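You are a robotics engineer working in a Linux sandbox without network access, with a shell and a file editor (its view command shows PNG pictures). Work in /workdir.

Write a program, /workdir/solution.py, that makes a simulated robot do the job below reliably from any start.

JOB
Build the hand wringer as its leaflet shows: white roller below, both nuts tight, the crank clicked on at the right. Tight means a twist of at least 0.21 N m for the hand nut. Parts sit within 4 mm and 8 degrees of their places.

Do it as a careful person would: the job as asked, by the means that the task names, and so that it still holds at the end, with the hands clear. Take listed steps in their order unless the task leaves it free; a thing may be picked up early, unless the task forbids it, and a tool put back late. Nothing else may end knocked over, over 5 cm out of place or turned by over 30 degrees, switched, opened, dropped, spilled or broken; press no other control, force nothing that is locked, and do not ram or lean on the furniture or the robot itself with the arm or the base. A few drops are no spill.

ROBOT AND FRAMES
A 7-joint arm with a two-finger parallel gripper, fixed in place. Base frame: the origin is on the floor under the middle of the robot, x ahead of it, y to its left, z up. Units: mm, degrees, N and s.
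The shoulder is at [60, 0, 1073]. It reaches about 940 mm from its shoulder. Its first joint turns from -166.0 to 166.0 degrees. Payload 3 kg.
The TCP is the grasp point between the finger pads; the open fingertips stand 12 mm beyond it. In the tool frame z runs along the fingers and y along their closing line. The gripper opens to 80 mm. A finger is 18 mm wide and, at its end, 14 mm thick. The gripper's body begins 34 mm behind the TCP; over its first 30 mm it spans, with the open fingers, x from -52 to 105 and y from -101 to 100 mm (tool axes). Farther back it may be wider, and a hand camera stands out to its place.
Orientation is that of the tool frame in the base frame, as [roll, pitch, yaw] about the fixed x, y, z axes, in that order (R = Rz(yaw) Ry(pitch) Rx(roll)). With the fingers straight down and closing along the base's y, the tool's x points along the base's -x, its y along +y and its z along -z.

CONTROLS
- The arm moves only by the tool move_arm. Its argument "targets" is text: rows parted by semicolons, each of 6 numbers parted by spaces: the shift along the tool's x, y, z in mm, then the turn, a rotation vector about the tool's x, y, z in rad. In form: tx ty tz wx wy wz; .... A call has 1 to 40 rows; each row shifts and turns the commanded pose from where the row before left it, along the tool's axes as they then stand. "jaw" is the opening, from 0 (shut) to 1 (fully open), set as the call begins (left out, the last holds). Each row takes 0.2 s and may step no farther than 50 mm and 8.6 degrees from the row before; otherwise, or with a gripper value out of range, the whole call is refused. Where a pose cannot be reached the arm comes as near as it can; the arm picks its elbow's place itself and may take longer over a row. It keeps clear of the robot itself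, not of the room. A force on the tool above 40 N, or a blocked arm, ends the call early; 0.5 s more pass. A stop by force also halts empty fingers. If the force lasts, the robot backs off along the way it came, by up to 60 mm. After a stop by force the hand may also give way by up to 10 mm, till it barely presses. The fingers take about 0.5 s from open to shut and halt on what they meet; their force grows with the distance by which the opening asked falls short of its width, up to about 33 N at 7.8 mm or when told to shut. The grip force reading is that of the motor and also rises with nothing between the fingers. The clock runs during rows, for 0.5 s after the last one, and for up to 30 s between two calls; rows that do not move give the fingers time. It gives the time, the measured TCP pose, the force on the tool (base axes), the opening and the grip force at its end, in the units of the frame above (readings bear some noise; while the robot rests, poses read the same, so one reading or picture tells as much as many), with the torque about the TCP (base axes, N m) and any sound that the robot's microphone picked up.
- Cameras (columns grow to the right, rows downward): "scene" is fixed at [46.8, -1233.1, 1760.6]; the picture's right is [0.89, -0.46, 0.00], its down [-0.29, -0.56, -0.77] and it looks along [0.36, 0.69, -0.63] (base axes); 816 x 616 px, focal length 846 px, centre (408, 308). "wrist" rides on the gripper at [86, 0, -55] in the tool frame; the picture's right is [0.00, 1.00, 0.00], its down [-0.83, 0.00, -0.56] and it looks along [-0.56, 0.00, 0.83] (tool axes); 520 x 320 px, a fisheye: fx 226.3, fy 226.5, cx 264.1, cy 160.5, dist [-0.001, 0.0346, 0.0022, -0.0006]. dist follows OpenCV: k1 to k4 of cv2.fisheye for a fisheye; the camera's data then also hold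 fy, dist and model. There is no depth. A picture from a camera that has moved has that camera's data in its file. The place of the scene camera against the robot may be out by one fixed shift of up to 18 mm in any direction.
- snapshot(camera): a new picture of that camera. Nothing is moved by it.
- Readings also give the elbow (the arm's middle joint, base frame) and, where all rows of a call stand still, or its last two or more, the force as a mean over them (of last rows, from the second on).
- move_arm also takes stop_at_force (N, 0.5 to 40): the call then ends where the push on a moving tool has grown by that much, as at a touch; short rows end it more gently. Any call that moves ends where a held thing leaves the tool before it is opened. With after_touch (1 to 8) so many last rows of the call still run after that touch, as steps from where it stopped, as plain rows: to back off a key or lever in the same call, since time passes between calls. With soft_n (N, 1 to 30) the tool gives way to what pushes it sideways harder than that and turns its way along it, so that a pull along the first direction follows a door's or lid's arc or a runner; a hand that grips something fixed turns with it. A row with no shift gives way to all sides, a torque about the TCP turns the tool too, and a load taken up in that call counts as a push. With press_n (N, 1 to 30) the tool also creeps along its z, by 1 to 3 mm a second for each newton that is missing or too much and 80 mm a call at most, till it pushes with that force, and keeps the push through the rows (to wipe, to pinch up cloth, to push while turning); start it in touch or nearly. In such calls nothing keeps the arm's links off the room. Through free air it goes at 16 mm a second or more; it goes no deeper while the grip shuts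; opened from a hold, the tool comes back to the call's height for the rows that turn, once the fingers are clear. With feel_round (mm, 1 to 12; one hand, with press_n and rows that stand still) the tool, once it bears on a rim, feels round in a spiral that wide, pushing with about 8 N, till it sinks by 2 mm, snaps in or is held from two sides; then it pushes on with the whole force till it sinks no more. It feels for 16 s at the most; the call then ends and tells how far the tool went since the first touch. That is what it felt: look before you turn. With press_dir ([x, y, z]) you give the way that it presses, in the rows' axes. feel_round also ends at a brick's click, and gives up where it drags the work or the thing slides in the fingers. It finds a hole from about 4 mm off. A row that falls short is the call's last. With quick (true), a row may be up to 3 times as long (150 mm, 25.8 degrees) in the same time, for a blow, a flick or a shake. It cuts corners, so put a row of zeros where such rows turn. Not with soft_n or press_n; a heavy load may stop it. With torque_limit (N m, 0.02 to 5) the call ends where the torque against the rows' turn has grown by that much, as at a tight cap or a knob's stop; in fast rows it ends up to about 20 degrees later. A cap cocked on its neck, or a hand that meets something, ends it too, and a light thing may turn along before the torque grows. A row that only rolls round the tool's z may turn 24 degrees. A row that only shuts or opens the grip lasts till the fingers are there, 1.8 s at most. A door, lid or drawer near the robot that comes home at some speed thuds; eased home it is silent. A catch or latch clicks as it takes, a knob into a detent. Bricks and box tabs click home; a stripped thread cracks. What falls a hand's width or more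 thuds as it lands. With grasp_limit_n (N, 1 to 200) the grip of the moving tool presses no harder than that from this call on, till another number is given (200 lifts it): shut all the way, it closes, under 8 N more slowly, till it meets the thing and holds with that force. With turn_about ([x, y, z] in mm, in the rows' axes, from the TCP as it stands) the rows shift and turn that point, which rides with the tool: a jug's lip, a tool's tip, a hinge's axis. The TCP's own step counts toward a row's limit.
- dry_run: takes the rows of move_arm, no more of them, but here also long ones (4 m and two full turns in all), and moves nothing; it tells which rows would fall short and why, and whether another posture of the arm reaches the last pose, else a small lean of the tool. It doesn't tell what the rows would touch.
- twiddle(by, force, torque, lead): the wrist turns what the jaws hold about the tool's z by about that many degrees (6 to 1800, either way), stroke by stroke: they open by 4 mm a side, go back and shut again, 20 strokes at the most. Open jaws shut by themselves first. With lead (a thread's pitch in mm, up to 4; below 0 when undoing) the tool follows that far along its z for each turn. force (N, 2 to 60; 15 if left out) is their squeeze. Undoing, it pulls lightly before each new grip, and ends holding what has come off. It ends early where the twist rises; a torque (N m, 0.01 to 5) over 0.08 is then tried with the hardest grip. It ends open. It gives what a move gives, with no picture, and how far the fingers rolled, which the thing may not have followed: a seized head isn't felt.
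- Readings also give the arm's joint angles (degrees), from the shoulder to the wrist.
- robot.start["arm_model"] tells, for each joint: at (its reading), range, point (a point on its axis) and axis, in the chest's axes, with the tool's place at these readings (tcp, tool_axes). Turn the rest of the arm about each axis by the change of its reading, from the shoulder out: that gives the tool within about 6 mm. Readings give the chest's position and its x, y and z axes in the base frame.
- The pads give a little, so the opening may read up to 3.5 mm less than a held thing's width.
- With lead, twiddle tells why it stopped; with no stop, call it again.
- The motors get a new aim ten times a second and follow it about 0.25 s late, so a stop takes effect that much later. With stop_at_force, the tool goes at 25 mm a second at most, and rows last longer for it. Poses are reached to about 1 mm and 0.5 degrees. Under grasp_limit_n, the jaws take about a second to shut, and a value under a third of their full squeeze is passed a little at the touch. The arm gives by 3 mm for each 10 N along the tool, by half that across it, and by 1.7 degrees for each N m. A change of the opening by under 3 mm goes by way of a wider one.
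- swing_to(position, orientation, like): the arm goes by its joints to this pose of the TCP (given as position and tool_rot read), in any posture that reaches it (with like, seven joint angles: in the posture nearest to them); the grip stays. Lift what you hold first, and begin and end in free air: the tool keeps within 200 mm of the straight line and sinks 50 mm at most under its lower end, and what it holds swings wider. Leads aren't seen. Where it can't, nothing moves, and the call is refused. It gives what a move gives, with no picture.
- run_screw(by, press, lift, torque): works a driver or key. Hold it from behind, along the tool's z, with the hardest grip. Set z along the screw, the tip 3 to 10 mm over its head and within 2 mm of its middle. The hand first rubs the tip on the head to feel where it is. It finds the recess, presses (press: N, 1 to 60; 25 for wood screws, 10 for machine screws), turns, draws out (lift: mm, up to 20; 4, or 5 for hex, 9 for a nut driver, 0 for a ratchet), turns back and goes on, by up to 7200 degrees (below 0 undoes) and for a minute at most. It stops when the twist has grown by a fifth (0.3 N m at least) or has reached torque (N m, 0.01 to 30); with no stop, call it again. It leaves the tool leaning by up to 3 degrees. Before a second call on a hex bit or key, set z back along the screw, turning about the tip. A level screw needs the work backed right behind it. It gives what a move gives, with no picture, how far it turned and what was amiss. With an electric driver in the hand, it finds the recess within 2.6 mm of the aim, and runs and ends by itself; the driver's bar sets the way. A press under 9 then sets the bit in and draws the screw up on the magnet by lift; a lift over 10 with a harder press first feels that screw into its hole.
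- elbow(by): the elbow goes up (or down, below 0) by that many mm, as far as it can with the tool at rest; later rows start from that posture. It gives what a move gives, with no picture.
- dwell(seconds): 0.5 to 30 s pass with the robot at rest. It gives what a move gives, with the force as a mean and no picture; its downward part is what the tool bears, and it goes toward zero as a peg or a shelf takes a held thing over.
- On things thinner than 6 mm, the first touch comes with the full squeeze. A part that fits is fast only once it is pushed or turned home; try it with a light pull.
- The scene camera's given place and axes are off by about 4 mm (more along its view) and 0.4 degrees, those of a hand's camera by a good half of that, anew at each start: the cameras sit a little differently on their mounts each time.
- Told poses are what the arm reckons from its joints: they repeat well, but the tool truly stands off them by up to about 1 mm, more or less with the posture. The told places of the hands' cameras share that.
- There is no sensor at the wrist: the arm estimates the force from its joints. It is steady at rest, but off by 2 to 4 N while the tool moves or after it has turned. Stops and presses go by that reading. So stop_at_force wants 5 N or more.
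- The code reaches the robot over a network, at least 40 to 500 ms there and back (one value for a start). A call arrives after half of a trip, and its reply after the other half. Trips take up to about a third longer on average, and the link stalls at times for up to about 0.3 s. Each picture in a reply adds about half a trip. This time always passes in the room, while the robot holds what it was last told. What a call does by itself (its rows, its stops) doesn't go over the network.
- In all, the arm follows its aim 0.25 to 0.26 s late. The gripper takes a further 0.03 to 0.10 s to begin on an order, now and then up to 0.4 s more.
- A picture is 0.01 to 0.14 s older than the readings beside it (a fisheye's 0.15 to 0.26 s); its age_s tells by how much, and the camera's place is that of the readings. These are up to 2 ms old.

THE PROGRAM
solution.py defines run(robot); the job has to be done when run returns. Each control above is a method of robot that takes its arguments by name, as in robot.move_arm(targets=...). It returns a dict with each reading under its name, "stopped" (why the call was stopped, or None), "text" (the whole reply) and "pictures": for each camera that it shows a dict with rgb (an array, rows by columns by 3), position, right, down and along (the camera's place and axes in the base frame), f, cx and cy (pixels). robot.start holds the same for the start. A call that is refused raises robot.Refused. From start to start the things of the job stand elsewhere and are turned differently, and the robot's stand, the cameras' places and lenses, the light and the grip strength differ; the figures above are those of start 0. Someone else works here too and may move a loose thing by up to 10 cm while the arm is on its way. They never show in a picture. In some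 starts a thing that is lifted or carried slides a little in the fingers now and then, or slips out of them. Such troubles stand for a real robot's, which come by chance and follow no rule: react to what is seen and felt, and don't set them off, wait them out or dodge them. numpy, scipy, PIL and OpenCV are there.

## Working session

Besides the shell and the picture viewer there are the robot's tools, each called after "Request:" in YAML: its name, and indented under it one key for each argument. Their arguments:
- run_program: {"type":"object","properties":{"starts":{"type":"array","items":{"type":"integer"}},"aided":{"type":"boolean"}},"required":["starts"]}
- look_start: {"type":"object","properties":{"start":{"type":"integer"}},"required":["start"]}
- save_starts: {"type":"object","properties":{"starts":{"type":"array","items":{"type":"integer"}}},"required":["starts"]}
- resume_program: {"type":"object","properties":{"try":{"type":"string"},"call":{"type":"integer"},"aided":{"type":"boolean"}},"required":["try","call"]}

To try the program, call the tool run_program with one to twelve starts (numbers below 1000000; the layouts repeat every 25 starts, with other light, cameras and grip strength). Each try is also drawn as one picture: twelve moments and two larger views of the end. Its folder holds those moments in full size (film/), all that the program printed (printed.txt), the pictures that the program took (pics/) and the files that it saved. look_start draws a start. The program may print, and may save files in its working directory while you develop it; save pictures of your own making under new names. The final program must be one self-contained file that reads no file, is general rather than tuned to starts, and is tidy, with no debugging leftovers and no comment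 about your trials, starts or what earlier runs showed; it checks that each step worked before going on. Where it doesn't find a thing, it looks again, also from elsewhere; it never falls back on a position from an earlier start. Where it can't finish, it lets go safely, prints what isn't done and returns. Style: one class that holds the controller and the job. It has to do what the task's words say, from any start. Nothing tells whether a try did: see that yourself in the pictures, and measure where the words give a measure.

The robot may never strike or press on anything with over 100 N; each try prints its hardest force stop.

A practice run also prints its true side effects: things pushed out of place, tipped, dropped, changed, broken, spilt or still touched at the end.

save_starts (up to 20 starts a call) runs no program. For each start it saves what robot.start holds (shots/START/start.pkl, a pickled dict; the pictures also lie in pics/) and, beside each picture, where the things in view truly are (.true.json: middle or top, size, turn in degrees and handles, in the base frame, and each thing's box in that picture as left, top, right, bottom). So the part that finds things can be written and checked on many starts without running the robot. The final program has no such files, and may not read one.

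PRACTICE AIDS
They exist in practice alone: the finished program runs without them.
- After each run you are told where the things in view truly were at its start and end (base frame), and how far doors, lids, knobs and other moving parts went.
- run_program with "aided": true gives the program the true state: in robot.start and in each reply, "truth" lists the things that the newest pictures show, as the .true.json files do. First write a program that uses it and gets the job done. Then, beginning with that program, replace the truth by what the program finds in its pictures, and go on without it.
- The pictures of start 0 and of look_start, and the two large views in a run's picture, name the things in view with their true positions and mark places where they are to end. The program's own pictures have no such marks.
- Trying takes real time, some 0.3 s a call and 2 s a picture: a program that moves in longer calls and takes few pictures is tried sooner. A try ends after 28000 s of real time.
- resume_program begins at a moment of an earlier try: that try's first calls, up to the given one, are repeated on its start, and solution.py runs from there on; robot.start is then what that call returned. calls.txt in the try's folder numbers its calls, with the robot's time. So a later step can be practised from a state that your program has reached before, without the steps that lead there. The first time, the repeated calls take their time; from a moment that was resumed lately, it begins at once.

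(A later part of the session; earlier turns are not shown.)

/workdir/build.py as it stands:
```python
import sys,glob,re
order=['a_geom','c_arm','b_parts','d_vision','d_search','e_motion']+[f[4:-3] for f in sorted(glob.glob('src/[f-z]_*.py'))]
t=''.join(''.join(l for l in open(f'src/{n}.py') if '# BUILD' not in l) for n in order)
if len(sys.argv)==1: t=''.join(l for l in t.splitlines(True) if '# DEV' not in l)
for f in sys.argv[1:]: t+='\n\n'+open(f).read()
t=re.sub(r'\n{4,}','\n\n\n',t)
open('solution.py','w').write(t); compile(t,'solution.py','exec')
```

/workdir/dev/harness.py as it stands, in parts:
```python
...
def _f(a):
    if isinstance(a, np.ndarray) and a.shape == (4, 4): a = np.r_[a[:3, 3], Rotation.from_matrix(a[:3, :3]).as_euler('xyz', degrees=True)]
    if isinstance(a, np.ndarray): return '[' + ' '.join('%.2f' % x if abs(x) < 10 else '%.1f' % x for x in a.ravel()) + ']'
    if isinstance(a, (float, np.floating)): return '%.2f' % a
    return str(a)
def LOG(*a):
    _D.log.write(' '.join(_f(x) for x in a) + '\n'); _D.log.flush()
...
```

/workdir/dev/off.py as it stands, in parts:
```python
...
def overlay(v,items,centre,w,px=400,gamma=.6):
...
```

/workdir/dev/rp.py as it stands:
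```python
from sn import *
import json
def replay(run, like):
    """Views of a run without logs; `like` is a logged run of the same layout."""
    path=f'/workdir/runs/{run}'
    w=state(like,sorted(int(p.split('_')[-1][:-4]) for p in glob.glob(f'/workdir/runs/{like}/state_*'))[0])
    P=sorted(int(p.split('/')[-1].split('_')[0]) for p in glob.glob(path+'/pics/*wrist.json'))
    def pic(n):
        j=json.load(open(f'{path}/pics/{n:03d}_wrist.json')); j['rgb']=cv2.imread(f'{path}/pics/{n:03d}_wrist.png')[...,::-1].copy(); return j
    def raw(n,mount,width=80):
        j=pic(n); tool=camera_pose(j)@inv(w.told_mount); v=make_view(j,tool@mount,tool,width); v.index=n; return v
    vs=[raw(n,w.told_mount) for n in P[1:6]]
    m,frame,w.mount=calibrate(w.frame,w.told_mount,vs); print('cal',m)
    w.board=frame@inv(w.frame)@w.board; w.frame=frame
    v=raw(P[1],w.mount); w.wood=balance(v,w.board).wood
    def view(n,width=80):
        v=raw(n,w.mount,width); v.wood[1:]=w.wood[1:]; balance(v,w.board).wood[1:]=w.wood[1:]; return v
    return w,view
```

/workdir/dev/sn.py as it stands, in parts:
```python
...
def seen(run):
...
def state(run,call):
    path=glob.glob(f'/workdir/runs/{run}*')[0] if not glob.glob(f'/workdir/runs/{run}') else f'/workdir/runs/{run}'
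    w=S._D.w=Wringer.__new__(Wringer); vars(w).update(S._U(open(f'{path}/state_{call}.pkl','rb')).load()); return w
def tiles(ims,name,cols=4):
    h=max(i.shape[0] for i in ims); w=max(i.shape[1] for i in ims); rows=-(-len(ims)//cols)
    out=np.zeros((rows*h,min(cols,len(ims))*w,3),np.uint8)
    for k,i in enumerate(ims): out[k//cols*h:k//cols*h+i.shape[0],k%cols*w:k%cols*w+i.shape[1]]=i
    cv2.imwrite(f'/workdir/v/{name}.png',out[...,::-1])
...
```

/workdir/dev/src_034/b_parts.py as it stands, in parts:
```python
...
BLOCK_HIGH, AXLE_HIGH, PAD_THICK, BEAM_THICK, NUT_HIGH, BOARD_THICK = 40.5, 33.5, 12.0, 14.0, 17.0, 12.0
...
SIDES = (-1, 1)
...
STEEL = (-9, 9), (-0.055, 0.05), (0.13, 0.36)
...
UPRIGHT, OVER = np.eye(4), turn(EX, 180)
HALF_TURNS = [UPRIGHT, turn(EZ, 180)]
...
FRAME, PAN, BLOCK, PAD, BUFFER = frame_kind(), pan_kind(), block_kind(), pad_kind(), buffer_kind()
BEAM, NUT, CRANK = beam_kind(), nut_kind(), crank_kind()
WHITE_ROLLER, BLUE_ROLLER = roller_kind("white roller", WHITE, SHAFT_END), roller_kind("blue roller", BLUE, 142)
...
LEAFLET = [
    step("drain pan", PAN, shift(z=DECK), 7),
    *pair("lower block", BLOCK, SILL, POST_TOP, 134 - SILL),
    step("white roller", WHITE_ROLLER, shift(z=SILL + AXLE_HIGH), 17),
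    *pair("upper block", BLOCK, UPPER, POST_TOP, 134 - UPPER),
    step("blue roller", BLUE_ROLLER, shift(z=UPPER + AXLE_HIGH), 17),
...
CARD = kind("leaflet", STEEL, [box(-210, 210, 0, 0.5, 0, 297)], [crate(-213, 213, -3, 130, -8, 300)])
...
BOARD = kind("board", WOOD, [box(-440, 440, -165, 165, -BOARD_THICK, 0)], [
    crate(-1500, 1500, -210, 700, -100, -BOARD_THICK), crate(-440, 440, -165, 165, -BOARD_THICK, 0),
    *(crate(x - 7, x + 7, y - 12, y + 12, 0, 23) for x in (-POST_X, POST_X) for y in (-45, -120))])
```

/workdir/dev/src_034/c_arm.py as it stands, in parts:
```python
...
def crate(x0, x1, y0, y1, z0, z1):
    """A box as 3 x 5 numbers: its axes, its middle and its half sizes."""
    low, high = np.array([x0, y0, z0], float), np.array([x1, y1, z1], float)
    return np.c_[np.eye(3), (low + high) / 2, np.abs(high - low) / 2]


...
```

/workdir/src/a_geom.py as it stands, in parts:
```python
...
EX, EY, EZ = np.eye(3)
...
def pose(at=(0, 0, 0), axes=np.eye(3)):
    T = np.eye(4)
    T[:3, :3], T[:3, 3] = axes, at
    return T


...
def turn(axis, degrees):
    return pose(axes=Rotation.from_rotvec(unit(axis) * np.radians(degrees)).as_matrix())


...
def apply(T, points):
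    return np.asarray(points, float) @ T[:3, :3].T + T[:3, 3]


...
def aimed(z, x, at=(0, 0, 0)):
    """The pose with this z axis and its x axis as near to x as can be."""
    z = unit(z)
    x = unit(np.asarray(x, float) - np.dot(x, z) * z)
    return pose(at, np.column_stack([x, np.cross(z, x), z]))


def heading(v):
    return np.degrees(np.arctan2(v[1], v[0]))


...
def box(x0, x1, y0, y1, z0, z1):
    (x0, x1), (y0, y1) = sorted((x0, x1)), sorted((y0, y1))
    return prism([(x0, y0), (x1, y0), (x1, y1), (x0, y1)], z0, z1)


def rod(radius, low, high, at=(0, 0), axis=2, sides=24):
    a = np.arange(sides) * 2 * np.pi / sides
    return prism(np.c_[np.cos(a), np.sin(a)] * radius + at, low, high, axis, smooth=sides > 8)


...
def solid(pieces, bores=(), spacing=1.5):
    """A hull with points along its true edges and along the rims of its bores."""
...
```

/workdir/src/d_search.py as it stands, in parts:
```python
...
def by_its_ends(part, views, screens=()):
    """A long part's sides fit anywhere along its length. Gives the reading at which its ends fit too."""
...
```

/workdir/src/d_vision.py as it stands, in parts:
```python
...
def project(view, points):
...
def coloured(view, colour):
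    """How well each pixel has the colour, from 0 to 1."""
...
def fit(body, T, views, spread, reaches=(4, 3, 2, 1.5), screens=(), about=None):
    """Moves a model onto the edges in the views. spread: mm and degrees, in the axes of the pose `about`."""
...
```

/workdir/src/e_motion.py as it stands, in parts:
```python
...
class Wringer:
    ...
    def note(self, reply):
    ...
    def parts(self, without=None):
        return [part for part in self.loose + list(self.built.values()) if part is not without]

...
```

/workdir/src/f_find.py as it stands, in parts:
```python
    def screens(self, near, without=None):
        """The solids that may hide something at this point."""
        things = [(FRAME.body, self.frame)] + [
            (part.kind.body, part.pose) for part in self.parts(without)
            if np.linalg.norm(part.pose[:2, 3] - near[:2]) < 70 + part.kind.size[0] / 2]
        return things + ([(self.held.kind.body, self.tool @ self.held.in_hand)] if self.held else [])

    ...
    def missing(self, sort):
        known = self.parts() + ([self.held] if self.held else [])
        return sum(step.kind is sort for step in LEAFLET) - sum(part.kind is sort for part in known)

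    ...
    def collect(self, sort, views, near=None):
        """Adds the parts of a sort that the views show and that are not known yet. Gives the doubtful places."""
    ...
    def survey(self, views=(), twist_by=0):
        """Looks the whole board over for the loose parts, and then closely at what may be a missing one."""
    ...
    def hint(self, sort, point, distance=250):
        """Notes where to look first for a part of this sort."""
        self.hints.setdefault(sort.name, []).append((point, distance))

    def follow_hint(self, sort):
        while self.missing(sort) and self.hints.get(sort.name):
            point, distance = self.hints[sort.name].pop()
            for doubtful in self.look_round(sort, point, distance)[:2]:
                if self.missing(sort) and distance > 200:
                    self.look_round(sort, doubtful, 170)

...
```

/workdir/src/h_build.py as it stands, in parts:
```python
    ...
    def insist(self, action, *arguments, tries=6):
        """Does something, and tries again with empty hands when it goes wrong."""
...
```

```bash
cd /workdir; for r in runs/035_*; do echo $r; grep -h "^DROP" $r/log.txt; done; ./lh 035_start402 "DROP|thud|heard|TROUBLE" 230 | head -50
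```

```text
runs/035_start402
DROP drain pan [-0.40 0.46 147.6 -0.08 -0.10 180.0]
DROP left lower block [-125.2 0.07 168.9 0.41 -0.05 0.13]
DROP right lower block [-152.8 -5.63 245.4 -0.08 -0.01 11.7]
DROP white roller [-0.07 0.89 251.8 -0.13 -0.22 -0.10]
DROP left upper block [-407.6 -83.0 192.0 0.86 0.22 114.2]
DROP right upper block [-358.6 -3.55 10.7 -0.02 10.0 -90.0]
DROP blue roller [-0.57 0.39 231.6 -0.14 0.03 0.26]
DROP left pressure pad [-302.8 -112.8 224.9 1.67 0.13 59.0]
DROP right pressure pad [125.2 0.19 187.1 -0.03 0.02 0.04]
DROP left buffer [-213.1 -31.4 213.3 -0.44 0.95 132.4]
DROP right buffer [-300.4 -183.6 221.3 2.20 -1.79 -25.0]
DROP top beam [412.7 -86.1 215.2 0.25 0.41 95.8]
DROP left hand nut [-118.8 92.1 221.2 -1.37 -0.47 104.1]
runs/035_start404
DROP drain pan [-0.47 0.02 52.7 0.31 0.03 0.16]
DROP left lower block [-173.4 -113.4 210.1 0.28 -0.41 87.6]
DROP right lower block [-67.8 -14.2 248.2 -0.28 -0.34 70.2]
runs/035_start405
DROP drain pan [-91.8 10.5 212.5 0.48 -0.61 -127.4]
runs/035_start410
DROP drain pan [-300.1 26.8 95.3 -1.09 -0.22 0.11]
DROP left lower block [-275.3 -174.5 273.5 7.02 0.61 72.7]
DROP right lower block [-217.2 119.1 202.3 -0.59 -0.07 159.5]
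DROP left upper block [-195.0 -11.6 208.3 -0.02 0.07 137.9]
DROP right upper block [63.2 14.0 243.0 -0.05 0.06 -0.54]
runs/035_start415
DROP drain pan [-127.8 28.1 213.5 -0.14 -0.32 -0.04]
runs/035_start418
DROP left lower block [-125.3 -0.09 136.3 -0.24 -0.15 0.01]
DROP right lower block [-234.1 -222.6 159.6 0.15 -0.07 54.6]
DROP white roller [0.22 -125.7 269.7 -0.34 -0.13 -0.20]
DROP left upper block [-210.2 -40.4 242.8 0.25 0.36 30.0]
DROP right upper block [125.1 0.08 153.3 0.21 -0.03 -0.06]
DROP blue roller [-5.74 -86.4 279.5 -1.61 8.32 -102.1]
runs/035_start420
DROP drain pan [-209.6 63.5 214.3 0.58 0.04 154.2]
DROP left lower block [-125.1 0.34 142.5 -0.29 -0.03 179.9]
DROP white roller [0.27 -0.17 84.8 -0.11 -0.05 -0.09]
DROP left upper block [-229.2 -72.4 220.7 -2.46 -0.38 151.2]
DROP right upper block [-381.9 -51.5 204.5 0.32 0.14 134.3]
DROP blue roller [8.92 -81.1 210.4 0.02 0.16 104.1]
runs/035_start423
DROP drain pan [0.28 0.60 89.2 0.13 -0.19 -0.03]
DROP left lower block [-171.7 -37.4 243.9 -0.04 0.13 6.39]
DROP right lower block [-408.9 -79.9 242.5 -0.06 -0.09 68.4]
DROP left upper block [-353.8 47.7 99.0 -9.05 -2.81 135.3]
DROP right upper block [-368.8 -89.4 241.8 0.27 0.19 110.4]
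DROP blue roller [-5.89 -90.9 280.6 -1.04 8.83 -97.4]
DROP drain pan [-0.40 0.46 147.6 -0.08 -0.10 180.0]
   c60 t123 move_ jaw=0.80 [-0.26 0.41 162.0] F [-0.21 0.49 -0.10] w 63.60 {'mean force': [0.13, 0.45, -0.31], 'heard': 'thud'} 
DROP left lower block [-125.2 0.07 168.9 0.41 -0.05 0.13]
DROP right lower block [-152.8 -5.63 245.4 -0.08 -0.01 11.7]
   c110 t189 move_ jaw=0.41 [-153.1 -5.88 272.9] F [1.06 -0.07 0.70] w 32.80 {'mean force': [0.64, -0.86, 0.71], 'heard': 'thud'} 
TROUBLE TEST right lower block
DROP white roller [-0.07 0.89 251.8 -0.13 -0.22 -0.10]
   c195 t332 move_ jaw=0.59 [6.52 0.97 252.4] F [-1.13 0.71 1.00] w 47.60 {'mean force': [-0.24, 1.34, -0.11], 'heard': 'thud'} 
DROP left upper block [-407.6 -83.0 192.0 0.86 0.22 114.2]
   c214 t362 move_ jaw=0.41 [-406.9 -82.5 219.2] F [0.71 0.71 -0.00] w 32.80 {'mean force': [1.07, -0.02, -0.01], 'heard': 'thud'} 
TROUBLE TEST left upper block
DROP right upper block [-358.6 -3.55 10.7 -0.02 10.0 -90.0]
TROUBLE TEST right upper block
DROP blue roller [-0.57 0.39 231.6 -0.14 0.03 0.26]
   c311 t511 move_ jaw=0.59 [-1.00 0.33 233.1] F [0.99 0.14 -0.70] w 47.60 {'mean force': [0.9, -0.75, -1.58], 'heard': 'thud'} 
DROP left pressure pad [-302.8 -112.8 224.9 1.67 0.13 59.0]
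   c329 t538 move_ jaw=0.40 [-302.5 -113.2 239.5] F [1.13 0.57 -0.30] w 32.00 {'mean force': [1.12, -0.36, -0.21], 'heard': 'thud'} 
TROUBLE TEST left pressure pad
DROP right pressure pad [125.2 0.19 187.1 -0.03 0.02 0.04]
DROP left buffer [-213.1 -31.4 213.3 -0.44 0.95 132.4]
   c424 t686 move_ jaw=0.35 [-212.9 -30.9 230.6] F [1.48 2.76 1.69] w 28.40 {'mean force': [2.93, 0.77, 1.34], 'heard': 'thud'} 
TROUBLE TEST left buffer
DROP right buffer [-300.4 -183.6 221.3 2.20 -1.79 -25.0]
   c478 t775 move_ jaw=0.36 [-300.3 -183.1 238.0] F [0.85 -0.42 0.00] w 28.80 {'mean force': [0.39, -0.74, 0.24], 'heard': 'thud'} 
TROUBLE TEST right buffer
   c495 t800 move_  [-288.5 -166.4 231.6] F [0.14 -0.29 -1.60] w 0.00 {'stopped': 'stopped in row 3: the held thing left the tool', 'heard': 'thud'
TROUBLE the buffer slipped out of the fingers
DROP top beam [412.7 -86.1 215.2 0.25 0.41 95.8]
   c537 t867 move_ jaw=0.82 [412.8 -85.3 230.2] F [-0.56 0.85 -0.70] w 65.60 {'mean force': [0.38, 0.96, -0.94], 'heard': 'thud'} 
TROUBLE TEST top beam
DROP left hand nut [-118.8 92.1 221.2 -1.37 -0.47 104.1]
   c586 t944 move_ jaw=0.50 [-119.6 91.0 235.4] F [1.07 2.76 2.49] w 40.00 {'mean force': [2.68, 1.08, 2.47], 'heard': 'thud'} 
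TROUBLE TEST left hand nut
TROUBLE the hand nut cannot be got at where it lies
TROUBLE the hand nut cannot be got at where it lies
TROUBLE the hand nut cannot be got at where it lies
TROUBLE the hand nut cannot be got at where it lies
TROUBLE the hand nut cannot be got at where it lies
```

```bash
cd /workdir && grep -h "held thing left the tool" runs/0[0-3]*/log.txt | sed -e 's/ F \[.*//' | awk '{$1="";$2="";print}' | sort -u | tr '\n' ';' | cut -c1-3000; python - <<'E'
import cv2,numpy as np,glob
ims=[]
for s in (402,404,410,415,418,420,423,405):
    f=sorted(glob.glob(f'/workdir/runs/035_start{s}/film/*'))[-1]
    ims.append(cv2.imread(f)[:, 60:580][40:360])
cv2.imwrite('/workdir/v/a.png',np.vstack([np.hstack(ims[i:i+2]) for i in range(0,8,2)]))
E
```

```text
  move_ [-288.5 -166.4 231.6];  swing [-126.8 -0.43 230.0];  swing [-131.6 -4.13 230.5];  swing [-133.8 -9.13 230.6];  swing [-142.8 -4.25 270.3];  swing [-155.6 -4.02 230.9];  swing [-163.5 -82.1 240.1];  swing [-230.8 -18.5 230.8];  swing [-235.5 -55.9 231.5];  swing [-281.8 -67.5 230.7];  swing [-319.4 39.2 229.6];  swing [-398.9 -95.2 53.9];  swing [236.6 38.4 61.4];  swing [273.5 -72.3 89.4];  swing [277.0 -72.1 90.5];  swing [277.9 -0.34 83.7];  swing [281.2 -118.9 92.9];  swing [283.4 -151.6 88.5];  swing [289.0 10.4 89.3];  swing [306.7 -12.4 89.1];  swing [439.6 -21.9 249.3];  swing [443.0 -36.7 59.9];  swing [6.20 -130.5 270.0];  swing [6.70 -128.8 271.6];
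```

View /workdir/v/a.png

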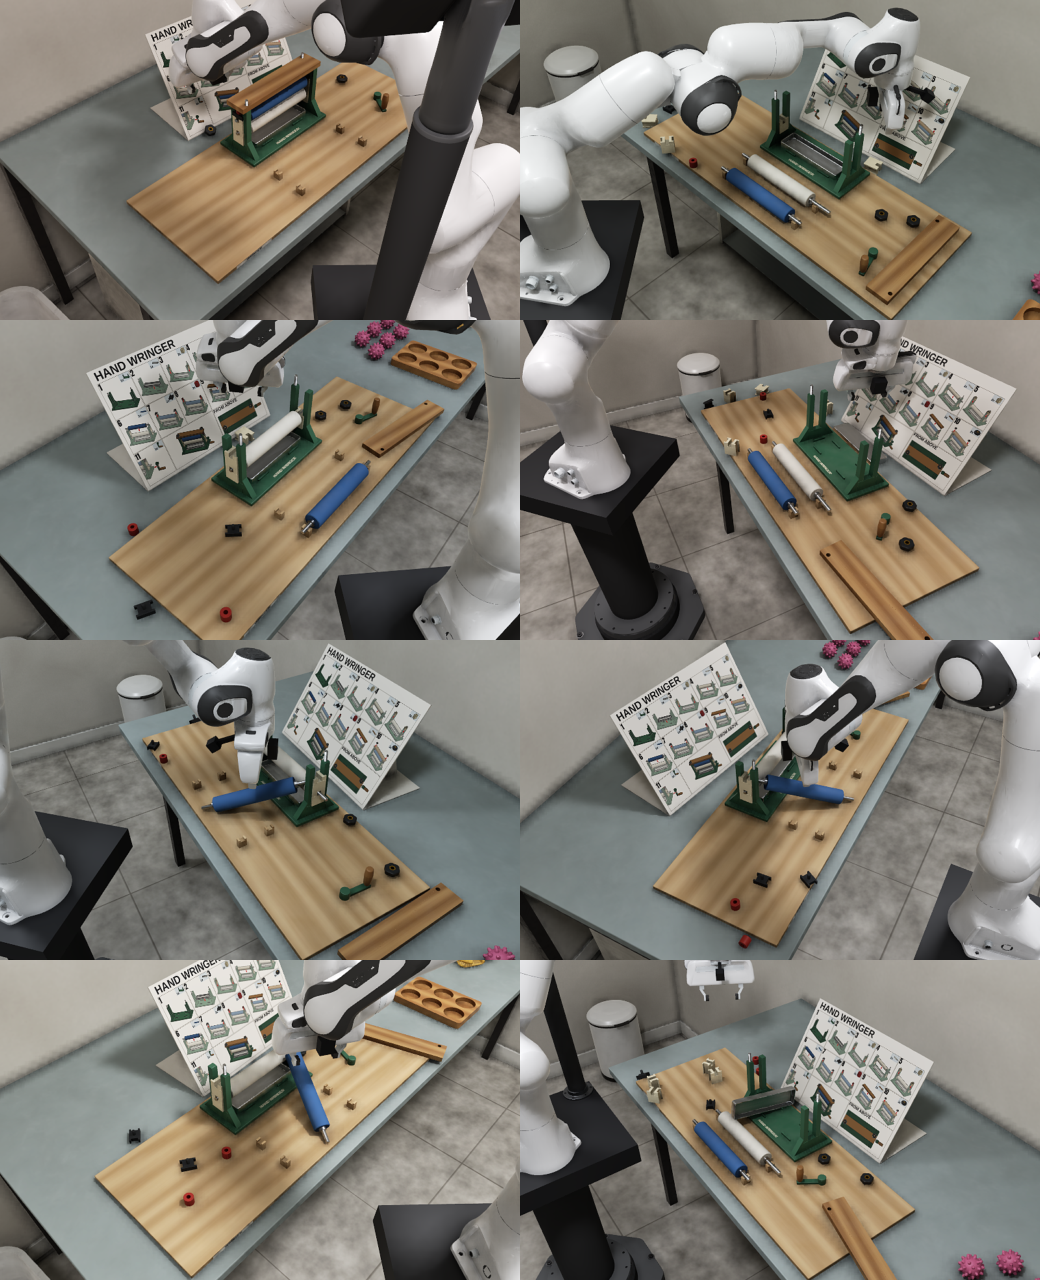

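```bash
cd /workdir && for s in 418 420 423 405 402 404 410 415; do echo == $s; n=$(grep -n "^DROP" runs/035_start$s/log.txt | tail -1 | cut -d: -f1); grep "^card" runs/035_start$s/log.txt; tail -n +$n runs/035_start$s/log.txt | grep -E "^ #|MARK|collect|last view" | head -7 | cut -c1-150; done
```

```text
== 418
card [-42.9 137.0 -7.53 -29.7 -0.02 -2.97]
== MARK dropped call 294 cpu 135
collect blue roller 1 [0.09]
collect blue roller 1 [0.18 0.20 0.23 0.23 0.09]
 #72 found blue roller [17.4 -51.8 34.5 -0.00 0.01 -0.11] score 0.23 pics [65, 64]
 #73 gone blue roller [18.6 -50.1 34.5 -0.00 -0.00 0.04] score 0.09 pics [66]
collect blue roller 1 [0.29 0.29 0.21 0.00]
 #74 found blue roller [51.7 -97.5 20.6 -0.00 0.01 60.5] score 0.29 pics [66]
== 420
card [-27.7 142.7 -7.85 -29.7 -0.00 -9.44]
== MARK dropped call 360 cpu 173
collect blue roller 1 [0.03]
collect blue roller 1 [0.20 0.20 0.21 0.00 0.12]
 #75 found blue roller [-53.5 -93.4 32.4 -0.00 0.10 118.1] score 0.21 pics [73, 72]
 #76 gone blue roller [-52.9 -92.6 32.4 0.00 -0.45 117.4] score 0.08 pics [74]
collect blue roller 1 [0.27 0.27 0.13 0.11]
 #77 found blue roller [-41.8 -92.7 20.0 -0.00 -0.00 112.2] score 0.27 pics [74]
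== 423
card [105.9 107.0 -7.26 -30.0 -0.11 2.76]
== MARK dropped call 328 cpu 161
collect blue roller 1 [0.09]
collect blue roller 1 [0.18 0.21 0.18 0.18 0.18]
 #72 found blue roller [57.4 -82.9 32.5 -0.00 -0.08 65.1] score 0.21 pics [68, 67]
 #73 gone blue roller [57.0 -82.5 32.5 -0.01 -0.35 64.1] score 0.07 pics [69]
collect blue roller 1 [0.26 0.25 0.17 0.17]
 #74 found blue roller [33.4 -80.6 21.4 0.00 0.00 78.0] score 0.26 pics [69]
== 405
card [60.0 112.6 -7.56 -30.0 0.15 3.00]
== MARK dropped call 57 cpu 91
collect drain pan 1 [0.07 0.07]
collect drain pan 1 [0.10]
collect drain pan 1 [0.01 0.01]
collect drain pan 1 [0.04]
collect blue roller 1 [0.45]
 #17 found blue roller [0.68 -205.3 20.5 -0.00 0.04 -0.04] score 0.45 pics [20, 21]
== 402
card [22.4 130.5 -6.78 -30.0 -0.17 -4.73]
== MARK dropped call 586 cpu 195
collect hand nut 1 [0.16]
collect hand nut 1 [0.08 0.06 0.10 0.25 0.06 0.11 0.11 0.10 0.08]
 #117 found hand nut [-123.3 129.6 -12.5 -0.00 0.01 42.7] score 0.25 pics [117, 118]
 #118 kept hand nut [-122.1 128.8 -12.5 -0.01 0.01 42.8] score 0.22 pics [119, 120]
 #119 fresh hand nut [-121.9 128.1 -12.5 0.02 0.02 52.9] score 0.26 pics [119, 120]
   last view 0.21 truth off [-1.10 1.89 1.73]
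== 404
card [42.8 132.2 -7.78 -29.8 -0.11 2.40]
== MARK dropped call 125 cpu 102
collect bearing block 1 [0.08]
collect bearing block 1 [0.13 0.00 0.07 0.00 0.06 0.07 0.01 0.04 0.04 0.02 0.04 0.01]
collect bearing block 1 [0.58]
 #31 found bearing block [106.0 97.5 -0.35 40.8 90.0 49.3] score 0.58 pics [29]
 #32 kept bearing block [106.1 97.7 -0.63 34.0 90.0 42.6] score 0.43 pics [30, 31]
   last view 0.38 truth off [0.81 -0.45 -0.24]
== 410
card [-50.6 143.9 -8.00 -29.2 0.10 -6.00]
== MARK dropped call 307 cpu 143
collect bearing block 1 []
collect bearing block 1 [0.00 0.38 0.00 0.00 0.08 0.05 0.07 0.03 0.02 0.02]
 #69 found bearing block [46.6 115.1 -2.25 -0.15 68.6 -92.7] score 0.38 pics [61, 62]
 #70 kept bearing block [47.1 114.5 -1.24 -0.10 68.1 -92.5] score 0.55 pics [63, 64]
   last view 0.55 truth off [-0.03 -0.14 0.34]
collect bearing block 1 [0.47]
== 415
card [20.3 148.7 -7.98 -29.9 -0.03 8.07]
== MARK dropped call 52 cpu 92
collect drain pan 1 [0.00 0.04]
collect drain pan 1 [0.20 0.10]
collect drain pan 1 [0.26]
 #17 found drain pan [-129.6 110.4 -6.86 -11.9 -0.47 4.60] score 0.26 pics [16]
 #18 kept drain pan [-129.4 110.2 -5.92 -12.5 -0.12 4.72] score 0.26 pics [17, 18]
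   last view 0.25 truth off [-0.18 0.31 0.59]
```

```bash
cd /workdir && python - <<'E'
import sys
sys.path.insert(0,'/workdir/dev'); from sub import sub
sub('d_search','''def rating(''','''def edge_maps(view, reach):
    """For twelve directions, how much more an edge of that direction stands out near each pixel than the others."""
    doubled = np.radians(np.arange(0, 360, 30))
    maps = np.maximum(view.grain @ np.float32([np.cos(doubled), np.sin(doubled)]), 0) ** 3
    maps = cv2.GaussianBlur(cv2.dilate(maps, np.ones((reach, reach))), (0, 0), reach / 2)
    return maps - maps.mean(2, keepdims=True)


def tally(sort, bulk, turns, middles, view, maps):
    """Roughly how well a view shows a long part's bulk at each of very many poses."""
    def pick(image, pixels, *layer):
        u, v = np.clip(pixels.round(), 0, view.size - 1).astype(int).T
        return image[(v, u, *layer)].T * ((pixels > 0) & (pixels < view.size - 1)).all(-1)

    eyes = np.einsum("ni,nij->nj", view.eye[:3, 3] - middles, turns)
    front1, front2 = (eyes @ normals.T > (bulk.points * normals).sum(1) for normals in (bulk.n1, bulk.n2))
    n, k = np.nonzero(front1 != front2)
    points = (turns @ bulk.points.T)[n, :, k] + middles[n]
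    pixels = project(view, points)
    along = project(view, points + (turns @ bulk.tangents.T)[n, :, k]) - pixels
    edges = np.bincount(n, pick(maps, pixels, (heading(along.T) / 15 + 18.5).astype(int) % 12), len(turns))
    spine = middles[:, None] + turns[:, None, :, 0] * np.linspace(-90, 90, 5)[:, None]
    return edges * np.minimum(0.3 + pick(coloured(view, sort.colour), project(view, spine)).mean(1), 1)


def leaning(sort, views, near, screens=()):
    """The best reading of a long part that rests in any way near a point of the board, such as against the frame.
    Many random poses are tried, and the best of them jostled till they fit."""
    low, high = -sort.size / 2, sort.size / 2
    bulk = solid([rod(20, -105, 105, axis=0, sides=10) if sort.rolls else box(*np.c_[low, high].ravel())], spacing=25)
    random = np.random.default_rng(0)
    turns = Rotation.from_euler("xyz", random.uniform(0, (180, 65, 360), (100000, 3)), degrees=True).as_matrix()
    middles = near + random.uniform((-150, -150, -400), (150, 150, 170), (len(turns), 3)).clip((-150, -150, 0))
    middles[:, 2] += np.abs(turns[:, 2]) @ high
    for reach, keep, rounds in ((9, 600, 5), (5, 150, 6), (3, 40, 8)):
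        maps = [edge_maps(view, reach) for view in views]
        score = lambda R, at: sum(np.sqrt(tally(sort, bulk, R, at, *pair).clip(0) + 1) for pair in zip(views, maps))
        best = np.argsort(-np.concatenate([score(turns[k:k + 5000], middles[k:k + 5000]) for k in range(0, len(turns), 5000)]))
        turns, middles = turns[best[:keep]], middles[best[:keep]]
        for _ in range(rounds):
            steps = random.normal(0, reach, (keep, 25, 6)) * (2.5, 1, 1, 0.04, 0.01, 0.01) * np.linspace(0, 1, 25)[:, None]
            turns, steps = np.repeat(turns, 25, 0), steps.reshape(-1, 6)
            middles = np.repeat(middles, 25, 0) + np.einsum("nij,nj->ni", turns, steps[:, :3])
            turns = turns @ Rotation.from_rotvec(steps[:, 3:]).as_matrix()
            scores = score(turns, middles).reshape(keep, 25)
            best = (25 * np.arange(keep) + scores.argmax(1))[np.argsort(-scores.max(1))]
            turns, middles = turns[best], middles[best]
    readings = []
    for (R, at), flip in itertools.product(zip(turns[:12], middles), HALF_TURNS if sort.rolls else (UPRIGHT, OVER)):
        T = fit(sort.body, pose(at, R) @ flip @ pose(-sort.spot), views, (6, 6, 6, 8, 8, 8), (5, 4, 3, 2, 1.5), screens)
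        readings.append(Record(kind=sort, pose=T, score=rating(sort, T, views, screens), tipped=True))
    return by_its_ends(max(readings, key=lambda part: part.score), views, screens)


def rating(''')
E
python build.py dev/harness.py; cd dev; export OMP_NUM_THREADS=1 OPENBLAS_NUM_THREADS=1; cat > q.py <<'E'
from rp import *
ims=[]
def test(w,k,vs,near):
    near=apply(w.frame,np.r_[near,0]); t=time.time()
    p=leaning(k,vs,near,w.screens(near)); print(k.name,S._f(inv(w.frame)@p.pose),'%.2f'%p.score,apply(p.pose,k.middle),'%.1fs'%(time.time()-t))
    ims.extend(overlay(v,[(k.body,p.pose)],apply(p.pose,k.middle),400,300) for v in vs[:2])
for run,c,k,idx,near in (('418',294,BLUE_ROLLER,(64,65),(-6,-86)),('420',360,BLUE_ROLLER,(72,73),(9,-81)),('423',328,BLUE_ROLLER,(67,68),(-6,-90)),('405',57,PAN,(14,15),(-92,10)),('415',52,PAN,(14,15),(-128,28))):
    D=seen('035_start'+run); w=state('035_start'+run,c); test(w,k,[D.view(i) for i in idx],near)
w,view=replay('034_start305','033_start205'); w.loose=[]
w.built={s.name:Record(kind=s.kind,pose=w.frame@s.seat) for s in LEAFLET[:11]}
test(w,BEAM,[view(503),view(509)],(0,0))
tiles(ims,'sn',4)
E
python q.py
```

```text
blue roller [48.5 -100.8 65.2 -16.0 26.4 -118.9] 0.51 [468.39 357.32 807.2 ] 5.9s
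blue roller [-48.6 -102.8 66.0 -78.2 -26.5 118.6] 0.52 [ 580.42 -131.72  808.59] 5.5s
blue roller [54.0 -93.1 68.6 -16.0 -27.9 63.8] 0.50 [478.01 357.4  810.51] 5.2s
drain pan [73.4 125.3 12.5 -113.4 4.42 -179.0] 0.39 [403.52 700.16 751.19] 3.8s
drain pan [-23.2 -116.1 24.6 105.4 25.6 -10.0] 0.27 [539.79 179.55 764.88] 4.6s
cal 0.7835481797481076
top beam [10.6 -61.5 91.1 -19.4 35.4 -144.7] 0.67 [338.55 519.   838.8 ] 5.2s
```

View /workdir/v/sn.png

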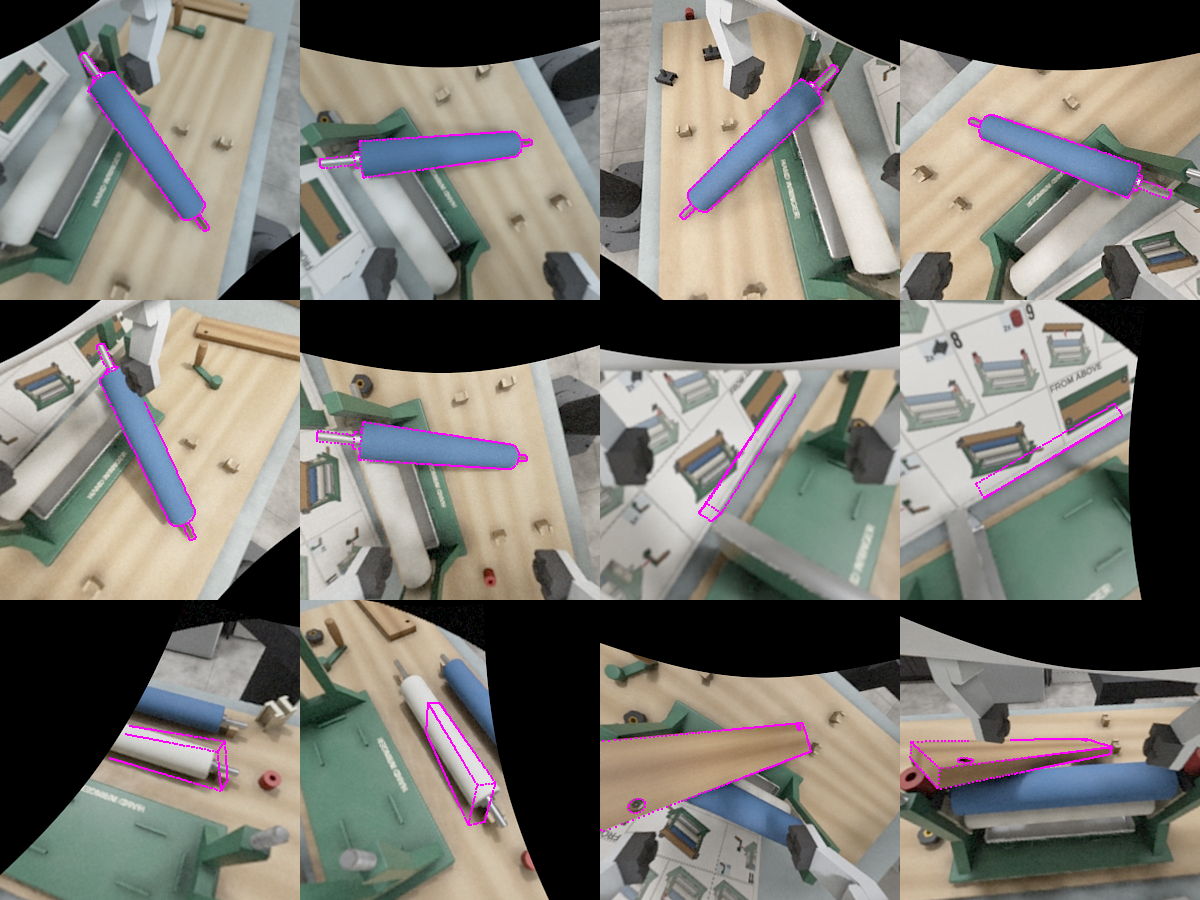

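```bash
cd /workdir && python - <<'E'
import sys
sys.path.insert(0,'/workdir/dev'); from sub import sub
sub('d_search','''def edge_maps(view, reach):
    """For twelve directions, how much more an edge of that direction stands out near each pixel than the others."""
    doubled = np.radians(np.arange(0, 360, 30))
    maps = np.maximum(view.grain @ np.float32([np.cos(doubled), np.sin(doubled)]), 0) ** 3
''','''def direction(vectors):
    """Which of twelve directions in the picture the vectors have."""
    return np.round(heading(vectors.T) / 15).astype(int) % 12


def edge_maps(view, reach, known):
    """For each direction, how much its edges stand out near each pixel; but not those of the known things (solid, pose)."""
    doubled = np.radians(np.arange(0, 360, 30))
    maps = np.maximum(view.grain @ np.float32([np.cos(doubled), np.sin(doubled)]), 0) ** 3
    unexplained = np.ones_like(maps)
    for line in (outline(body, T, view) for body, T in known):
        u, v = line.pixels.round().astype(int).T
        unexplained[v, u, (direction(line.normals) + [[-1], [0], [1]]) % 12] = 0
    maps *= cv2.erode(unexplained, np.ones((7, 7)))
''','''(heading(along.T) / 15 + 18.5).astype(int) % 12)''','''direction(along) - 6)''',
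'def leaning(sort, views, near, screens=()):','def leaning(sort, views, near, known, screens):',
'edge_maps(view, reach) for','edge_maps(view, reach, known) for')
E
python build.py dev/harness.py; cd dev; export OMP_NUM_THREADS=1 OPENBLAS_NUM_THREADS=1; sed -i 's/p=leaning(k,vs,near,w.screens(near))/p=leaning(k,vs,near,w.screens(near)+[(BOARD.body,w.board),(CARD.body,w.card)],w.screens(near))/' q.py; python q.py
```

```text
blue roller [48.5 -100.8 65.2 -56.8 -26.4 61.2] 0.51 [468.32 357.31 807.2 ] 5.6s
blue roller [-48.6 -102.9 66.1 -8.80 -26.5 118.6] 0.52 [ 580.35 -131.77  808.72] 5.8s
blue roller [54.0 -93.0 68.5 -86.2 -27.9 63.8] 0.50 [478.05 357.41 810.47] 5.1s
drain pan [-48.3 -21.9 56.7 -90.5 9.48 85.8] 0.42 [272.04 562.39 799.34] 5.0s
drain pan [-131.5 121.3 14.4 -148.7 0.30 -175.6] 0.35 [635.8  424.71 748.46] 6.9s
cal 0.7835481797481076
top beam [10.6 -61.5 91.1 -19.4 35.4 -144.7] 0.67 [338.55 519.   838.81] 5.5s
```

```bash
cd /workdir && python - <<'E'
import sys
sys.path.insert(0,'/workdir/dev'); from sub import sub
sub('d_search','''        T = fit(sort.body, pose(at, R) @ flip @ pose(-sort.spot), views, (6, 6, 6, 8, 8, 8), (5, 4, 3, 2, 1.5), screens)
''','''        T = fit(sort.body, pose(at, R) @ flip @ pose(-sort.spot), views, (6, 6, 6, 8, 8, 8), (5, 4, 3, 2, 1.5), screens)
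        T = T @ turn(EX, sort.rolls * (heading(T[2, 1:3]) - 90))
''','enumerate(sort.rests), spins','enumerate(sort.rests[:1 if sort.long else None]), spins')
sub('b_parts','''    return kind("drain pan", STEEL, pieces, [crate(-100, 100, -28, 28, 0, 20)], holds=holds)
''','''    return kind("drain pan", STEEL, pieces, [crate(-100, 100, -28, 28, 0, 20)], rests=(UPRIGHT, TOPPLING),
                holds=holds + edge_grips(27.6, 18.8))
''','''for s in SIDES], holds=holds)


def roller''','''for s in SIDES],
                rests=(UPRIGHT, TOPPLING), holds=holds + edge_grips(22, BEAM_THICK))


def roller''','UPRIGHT, OVER = np.eye(4), turn(EX, 180)','UPRIGHT, OVER, TOPPLING = np.eye(4), turn(EX, 180), turn(EX, 60)',
'''def kind(name''','''def edge_grips(y, thick):
    """Grips on a flat, long part that stands on its edge."""
    return [Record(tool=aimed(-s * EY, g * EX, (x, s * y, thick / 2)) @ turn(EY, pitch), width=thick, cost=40 + abs(x), fitting=False)
            for x, s, g, pitch in itertools.product(range(-60, 61, 20), SIDES, SIDES, range(-40, 41, 20))]


def kind(name''')
sub('f_find','''        LOG("collect", sort.name''','''        if wanted and sort.long and near and len(views) > 1:
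            known = [(FRAME.body, self.frame), (BOARD.body, self.board), (CARD.body, self.card)][:2 + (self.card is not None)]
            known += [(part.kind.body, part.pose) for part in self.parts()]
            found.append(leaning(sort, views, near[0], known, self.screens(near[0])))
            found[-1].score *= 0.85
        LOG("collect", sort.name''','''        self.collect(sort, views, (point, 40))
        if self.missing(sort) < wanted:
''','''        if not sort.long:
            self.collect(sort, views, (point, 40))
        if self.missing(sort) < wanted:
''','''            self.survey(twist_by=twist_by)
''','''            self.survey(twist_by=twist_by)
            self.hint(sort, apply(self.frame, twist_by * EX))
            self.follow_hint(sort)
''')
E
python build.py dev/harness.py; echo /workdir/runs/035_start418/state_294.pkl > resume.txt; cat > dev/one.py <<'E'
def EXPERIMENT(w):
    w.note(w.robot.r.dwell(seconds=0.5)); w.aim = w.tool
    step = next(s for s in LEAFLET if s.name not in w.built)
    try: w.insist(w.put_in, step, tries=4); print('OK', step.name)
    except Trouble as t: print('FAILED', t)
E
python build.py dev/harness.py dev/one.py; for s in 418:294 420:360 423:328 405:57 415:52 402:586 404:125 410:307; do grep -E "^(${s#*:}|$((${s#*:}+1))) " runs/035_start${s%:*}/calls.txt | tr '\n' ' '; grep -B1 "MARK dropped call ${s#*:} " runs/035_start${s%:*}/log.txt | head -1 | cut -c1-40; done
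```

```text
294 516.4 s move_arm 295 521.5 s move_arm    c294 t516 move_ jaw=0.59 [-5.53 -86.2
360 645.2 s move_arm 361 652.9 s move_arm    c360 t645 move_ jaw=0.59 [8.33 -80.8 
328 695.8 s move_arm 329 706.5 s move_arm    c328 t696 move_ jaw=0.59 [-5.85 -91.5
57 123.3 s move_arm 58 124.2 s move_arm    c57 t123 move_ jaw=0.79 [-79.3 26.7 2
52 116.9 s move_arm 53 117.9 s move_arm    c52 t117 move_ jaw=0.80 [-128.4 28.5 
586 943.7 s move_arm 587 944.7 s move_arm    c586 t944 move_ jaw=0.50 [-119.6 91.0
125 255.2 s move_arm 126 256.8 s move_arm    c125 t255 move_ jaw=0.41 [-68.0 -14.3
307 513.7 s move_arm 308 514.9 s move_arm    c307 t514 move_ jaw=0.41 [63.4 13.8 2
```

Request:
resume_program:
  try: "035_start418"
  call: 294
  aided: true

```text
start 418: the program ran to its end; ended at 579 s after 32 calls; force stops 0; side effects: none; picture: runs/036_start418/film.png
truly, at the start (base frame, mm): drain pan middle [305.0, 743.0, 752.0], turned 128.0 degrees; bearing block middle [143.0, 604.0, 762.0], turned 47.0 degrees; bearing block middle [194.0, 538.0, 762.0], turned -45.0 degrees; bearing block middle [123.0, 665.0, 762.0], turned 142.0 degrees; bearing block middle [180.0, 466.0, 762.0], turned -170.0 degrees; pressure pad middle [138.0, 741.0, 748.0], turned -36.0 degrees; buffer middle [135.0, 497.0, 752.0], turned 46.0 degrees; pressure pad middle [75.0, 557.0, 755.0], turned 180.0 degrees; buffer middle [209.0, 733.0, 752.0], turned 61.0 degrees; drive roller middle [422.0, 361.0, 765.0], turned 45.0 degrees; top roller middle [360.0, 317.0, 765.0], turned 45.0 degrees; top beam middle [818.0, 98.0, 737.0], turned 48.0 degrees; hand nut middle [684.0, 367.0, 750.0], turned 112.0 degrees; hand nut middle [789.0, 228.0, 750.0], turned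 10.0 degrees; crank middle [718.0, 157.0, 771.0], turned 42.0 degrees; wringer board middle [445.0, 402.0, 747.0], turned -45.0 degrees
truly, at the end (base frame, mm): drain pan middle [505.0, 462.0, 766.0], turned 135.0 degrees; bearing block middle [416.0, 550.0, 848.0], turned -45.0 degrees; bearing block middle [417.0, 551.0, 807.0], turned -45.0 degrees; bearing block middle [594.0, 374.0, 848.0], turned 135.0 degrees; bearing block middle [594.0, 374.0, 807.0], turned -45.0 degrees; pressure pad middle [139.0, 740.0, 748.0], turned -36.0 degrees; buffer middle [135.0, 497.0, 752.0], turned 46.0 degrees; pressure pad middle [75.0, 557.0, 755.0], turned 180.0 degrees; buffer middle [209.0, 733.0, 752.0], turned 61.0 degrees; drive roller middle [515.0, 453.0, 820.0], turned 45.0 degrees; top roller middle [505.0, 462.0, 861.0], turned -135.0 degrees; top beam middle [818.0, 98.0, 737.0], turned 48.0 degrees; hand nut middle [684.0, 367.0, 750.0], turned 112.0 degrees; hand nut middle [789.0, 228.0, 750.0], turned 10.0 degrees; crank middle [718.0, 157.0, 771.0], turned 42.0 degrees; wringer frame middle [505.0, 462.0, 835.0], turned -45.0 degrees
OK blue roller
```

```bash
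cd /workdir && ./lh 036 "#|plan|slide|TROUB|offset" 200; echo /workdir/runs/035_start405/state_57.pkl > resume.txt
```

```text
 #0 found blue roller [48.3 -100.7 65.4 0.01 26.4 -118.8] score 0.45 pics [1, 0]
 #1 kept blue roller [48.3 -100.7 65.6 -0.26 26.3 -118.8] score 0.53 pics [2, 3]
plan 10.55 grip [0.00 0.00 2.00 180.0 -20.0 0.00] skew [0.00 0.00 0.00] open 58 direct True change 0.25 0.26
 #2 held blue roller [48.1 -101.2 111.0 -0.47 25.3 -119.2] score 0.53 pics [4]
   slide [0.03 0.14 -0.48 -0.06 0.84 0.24] [0.53 0.56 0.23 0.26] truth off [0.67 -0.03 -1.15]
 #3 held blue roller [0.11 -0.14 147.2 -0.10 0.04 -179.8] score 0.51 pics [5]
   slide [0.09 0.06 -0.21 0.01 -0.16 -0.00] [0.51 0.51 0.38 0.16] truth off [0.61 0.04 -0.65]
 #4 frame frame [-0.14 -0.30 0.03 -0.00 0.00 -0.08] score 0.54 L450 pics [5]
offset [0.24 0.03 0.89]
offset [0.24 0.03 0.89]
offset [0.24 0.03 0.89]
 #5 held blue roller [0.40 -0.30 118.7 0.06 -0.16 -179.8] score 0.55 pics [6]
   slide [0.13 0.05 -0.26 0.02 -0.36 -0.03] [0.55 0.55 0.23 0.13] truth off [0.57 0.49 -0.07]
 #6 frame frame [-0.32 -0.03 0.04 0.00 -0.00 -0.04] score 0.50 L982 pics [7]
 #7 built blue roller [0.42 -0.22 117.9 -0.00 0.14 0.38] score 0.53 pics [7]
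```

Request:
resume_program:
  try: "035_start405"
  call: 57
  aided: true

```text
start 405: the program ran to its end; ended at 392 s after 133 calls; force stops 1, the hardest at 40 N; side effects: none; picture: runs/037_start405/film.png
truly, at the start (base frame, mm): drain pan middle [30.0, 609.0, 752.0], turned 0.0 degrees; bearing block middle [-40.0, 366.0, 762.0], turned 86.0 degrees; bearing block middle [-16.0, 547.0, 762.0], turned 27.0 degrees; bearing block middle [37.0, 539.0, 762.0], turned -9.0 degrees; bearing block middle [15.0, 343.0, 762.0], turned 129.0 degrees; pressure pad middle [138.0, 462.0, 755.0], turned 56.0 degrees; buffer middle [15.0, 705.0, 740.0], turned -38.0 degrees; pressure pad middle [-121.0, 365.0, 751.0], turned -46.0 degrees; buffer middle [75.0, 679.0, 740.0], turned 57.0 degrees; drive roller middle [343.0, 454.0, 765.0], turned 90.0 degrees; top roller middle [330.0, 379.0, 765.0], turned 90.0 degrees; top beam middle [786.0, 476.0, 748.0], turned 168.0 degrees; hand nut middle [514.0, 587.0, 750.0], turned -24.0 degrees; hand nut middle [633.0, 629.0, 750.0], turned 21.0 degrees; crank middle [553.0, 512.0, 771.0], turned -124.0 degrees
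truly, at the end (base frame, mm): drain pan middle [331.0, 584.0, 766.0], turned 0.0 degrees; bearing block middle [-40.0, 366.0, 762.0], turned 86.0 degrees; bearing block middle [-16.0, 547.0, 762.0], turned 27.0 degrees; bearing block middle [37.0, 539.0, 762.0], turned -9.0 degrees; bearing block middle [15.0, 343.0, 762.0], turned 129.0 degrees; pressure pad middle [138.0, 462.0, 755.0], turned 56.0 degrees; pressure pad middle [-122.0, 365.0, 751.0], turned -46.0 degrees; buffer middle [75.0, 679.0, 740.0], turned 57.0 degrees; drive roller middle [343.0, 454.0, 765.0], turned -90.0 degrees; top roller middle [330.0, 379.0, 765.0], turned 90.0 degrees; top beam middle [786.0, 476.0, 748.0], turned 168.0 degrees; hand nut middle [514.0, 587.0, 750.0], turned -24.0 degrees; hand nut middle [633.0, 629.0, 750.0], turned 21.0 degrees; crank middle [553.0, 512.0, 771.0], turned -124.0 degrees; wringer frame middle [330.0, 584.0, 835.0], turned 0.0 degrees; wringer board middle [330.0, 499.0, 747.0], turned 0.0 degrees
OK drain pan
```

```bash
cd /workdir && ./lh 037 "#|plan|slide|TROUB|offset|collect|drag|other" 200 | head -60
```

```text
collect drain pan 1 [0.35]
 #0 found drain pan [-48.1 -21.9 56.3 -90.4 9.39 85.8] score 0.35 pics [1, 0]
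 #1 kept drain pan [-48.3 -21.9 56.2 -91.5 8.17 85.7] score 0.31 pics [2, 3]
plan None
drag drain pan [65.8 24.0 -0.00] [-57.7 -21.2 102.4 -179.9 0.02 -40.0]
collect drain pan 1 [0.26 0.26 0.13 0.31]
 #2 found drain pan [0.75 10.9 30.1 -178.4 1.50 86.3] score 0.31 pics [5, 4]
 #3 kept drain pan [1.57 10.5 28.9 -179.5 0.31 85.6] score 0.29 pics [6, 7]
plan None
drag drain pan [25.0 0.01 0.00] [1.47 10.4 40.5 179.9 0.04 180.0]
collect drain pan 1 [0.27 0.26 0.15 0.37]
 #4 found drain pan [11.8 11.7 21.2 -177.8 4.48 -90.7] score 0.37 pics [8, 9]
 #5 shifted drain pan [9.70 8.32 23.2 -179.7 6.35 -92.3] score 0.39 pics [10]
 #6 kept drain pan [10.1 8.15 23.8 178.7 6.16 -92.2] score 0.28 pics [10, 11]
plan None
drag drain pan [-4.33 -24.6 0.00] [9.89 9.14 35.5 -180.0 -0.08 40.0]
collect drain pan 1 [0.24 0.24 0.24 0.26 0.32]
 #7 found drain pan [4.91 -18.6 16.3 -167.4 -2.77 89.2] score 0.32 pics [13, 12]
 #8 kept drain pan [5.12 -19.3 17.2 -166.0 -4.90 88.0] score 0.24 pics [14, 15]
 #9 gone drain pan [6.82 -19.4 17.2 -165.4 -4.69 88.8] score 0.11 pics [15]
collect drain pan 1 [0.27 0.27 0.17 0.14 0.05]
 #10 found drain pan [7.46 -48.5 11.7 0.02 -0.00 89.0] score 0.27 pics [15]
plan None
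 #11 kept drain pan [7.26 -48.5 12.1 0.03 -0.03 89.2] score 0.20 pics [16, 17]
 #12 fresh drain pan [7.78 -8.05 12.5 0.12 0.15 89.1] score 0.22 pics [16, 17]
plan 16.47 grip [0.00 -0.00 17.0 180.0 0.00 180.0] skew [0.00 0.00 0.00] open 74 direct True change 40.53 0.22
 #13 kept drain pan [7.48 -7.96 12.7 1.01 0.00 89.3] score 0.21 pics [16, 17, 18]
plan 18.01 grip [-0.00 0.00 17.0 -180.0 0.00 -180.0] skew [0.00 0.00 0.00] open 74 direct True change 0.13 0.91
 #14 held drain pan [7.42 -8.82 58.3 1.43 -0.04 89.3] score 0.15 pics [19]
   slide [0.01 -0.03 -0.09 0.01 -0.06 0.05] [0.15 0.15 0.11 0.05] truth off [1.77 0.37 -0.59]
 #15 held drain pan [0.78 -0.44 31.1 0.10 -0.08 179.8] score 0.20 pics [20]
   slide [0.00 -0.06 0.16 0.01 0.09 0.08] [0.20 0.20 0.16 0.10] truth off [1.50 0.13 -0.82]
 #16 frame frame [-0.07 0.04 -0.19 0.00 0.00 0.02] score 0.00 L546 pics [20]
offset [0.62 -0.06 4.10]
offset [-1.28 -0.35 0.40]
offset [-1.28 -0.35 0.40]
 #17 held drain pan [-1.06 -0.88 12.8 0.74 0.02 180.0] score 0.21 pics [21]
   slide [-0.07 -0.05 -0.05 0.01 0.65 -0.16] [0.21 0.17 0.13 0.17] truth off [2.35 -0.22 -1.17]
offset [-1.05 0.40 0.46]
 #18 frame frame [-0.03 -0.05 -0.08 -0.00 -0.00 -0.04] score 0.38 L676 pics [22]
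 #19 built drain pan [-0.13 -0.37 12.8 0.01 -0.04 0.02] score 0.29 pics [22]
```

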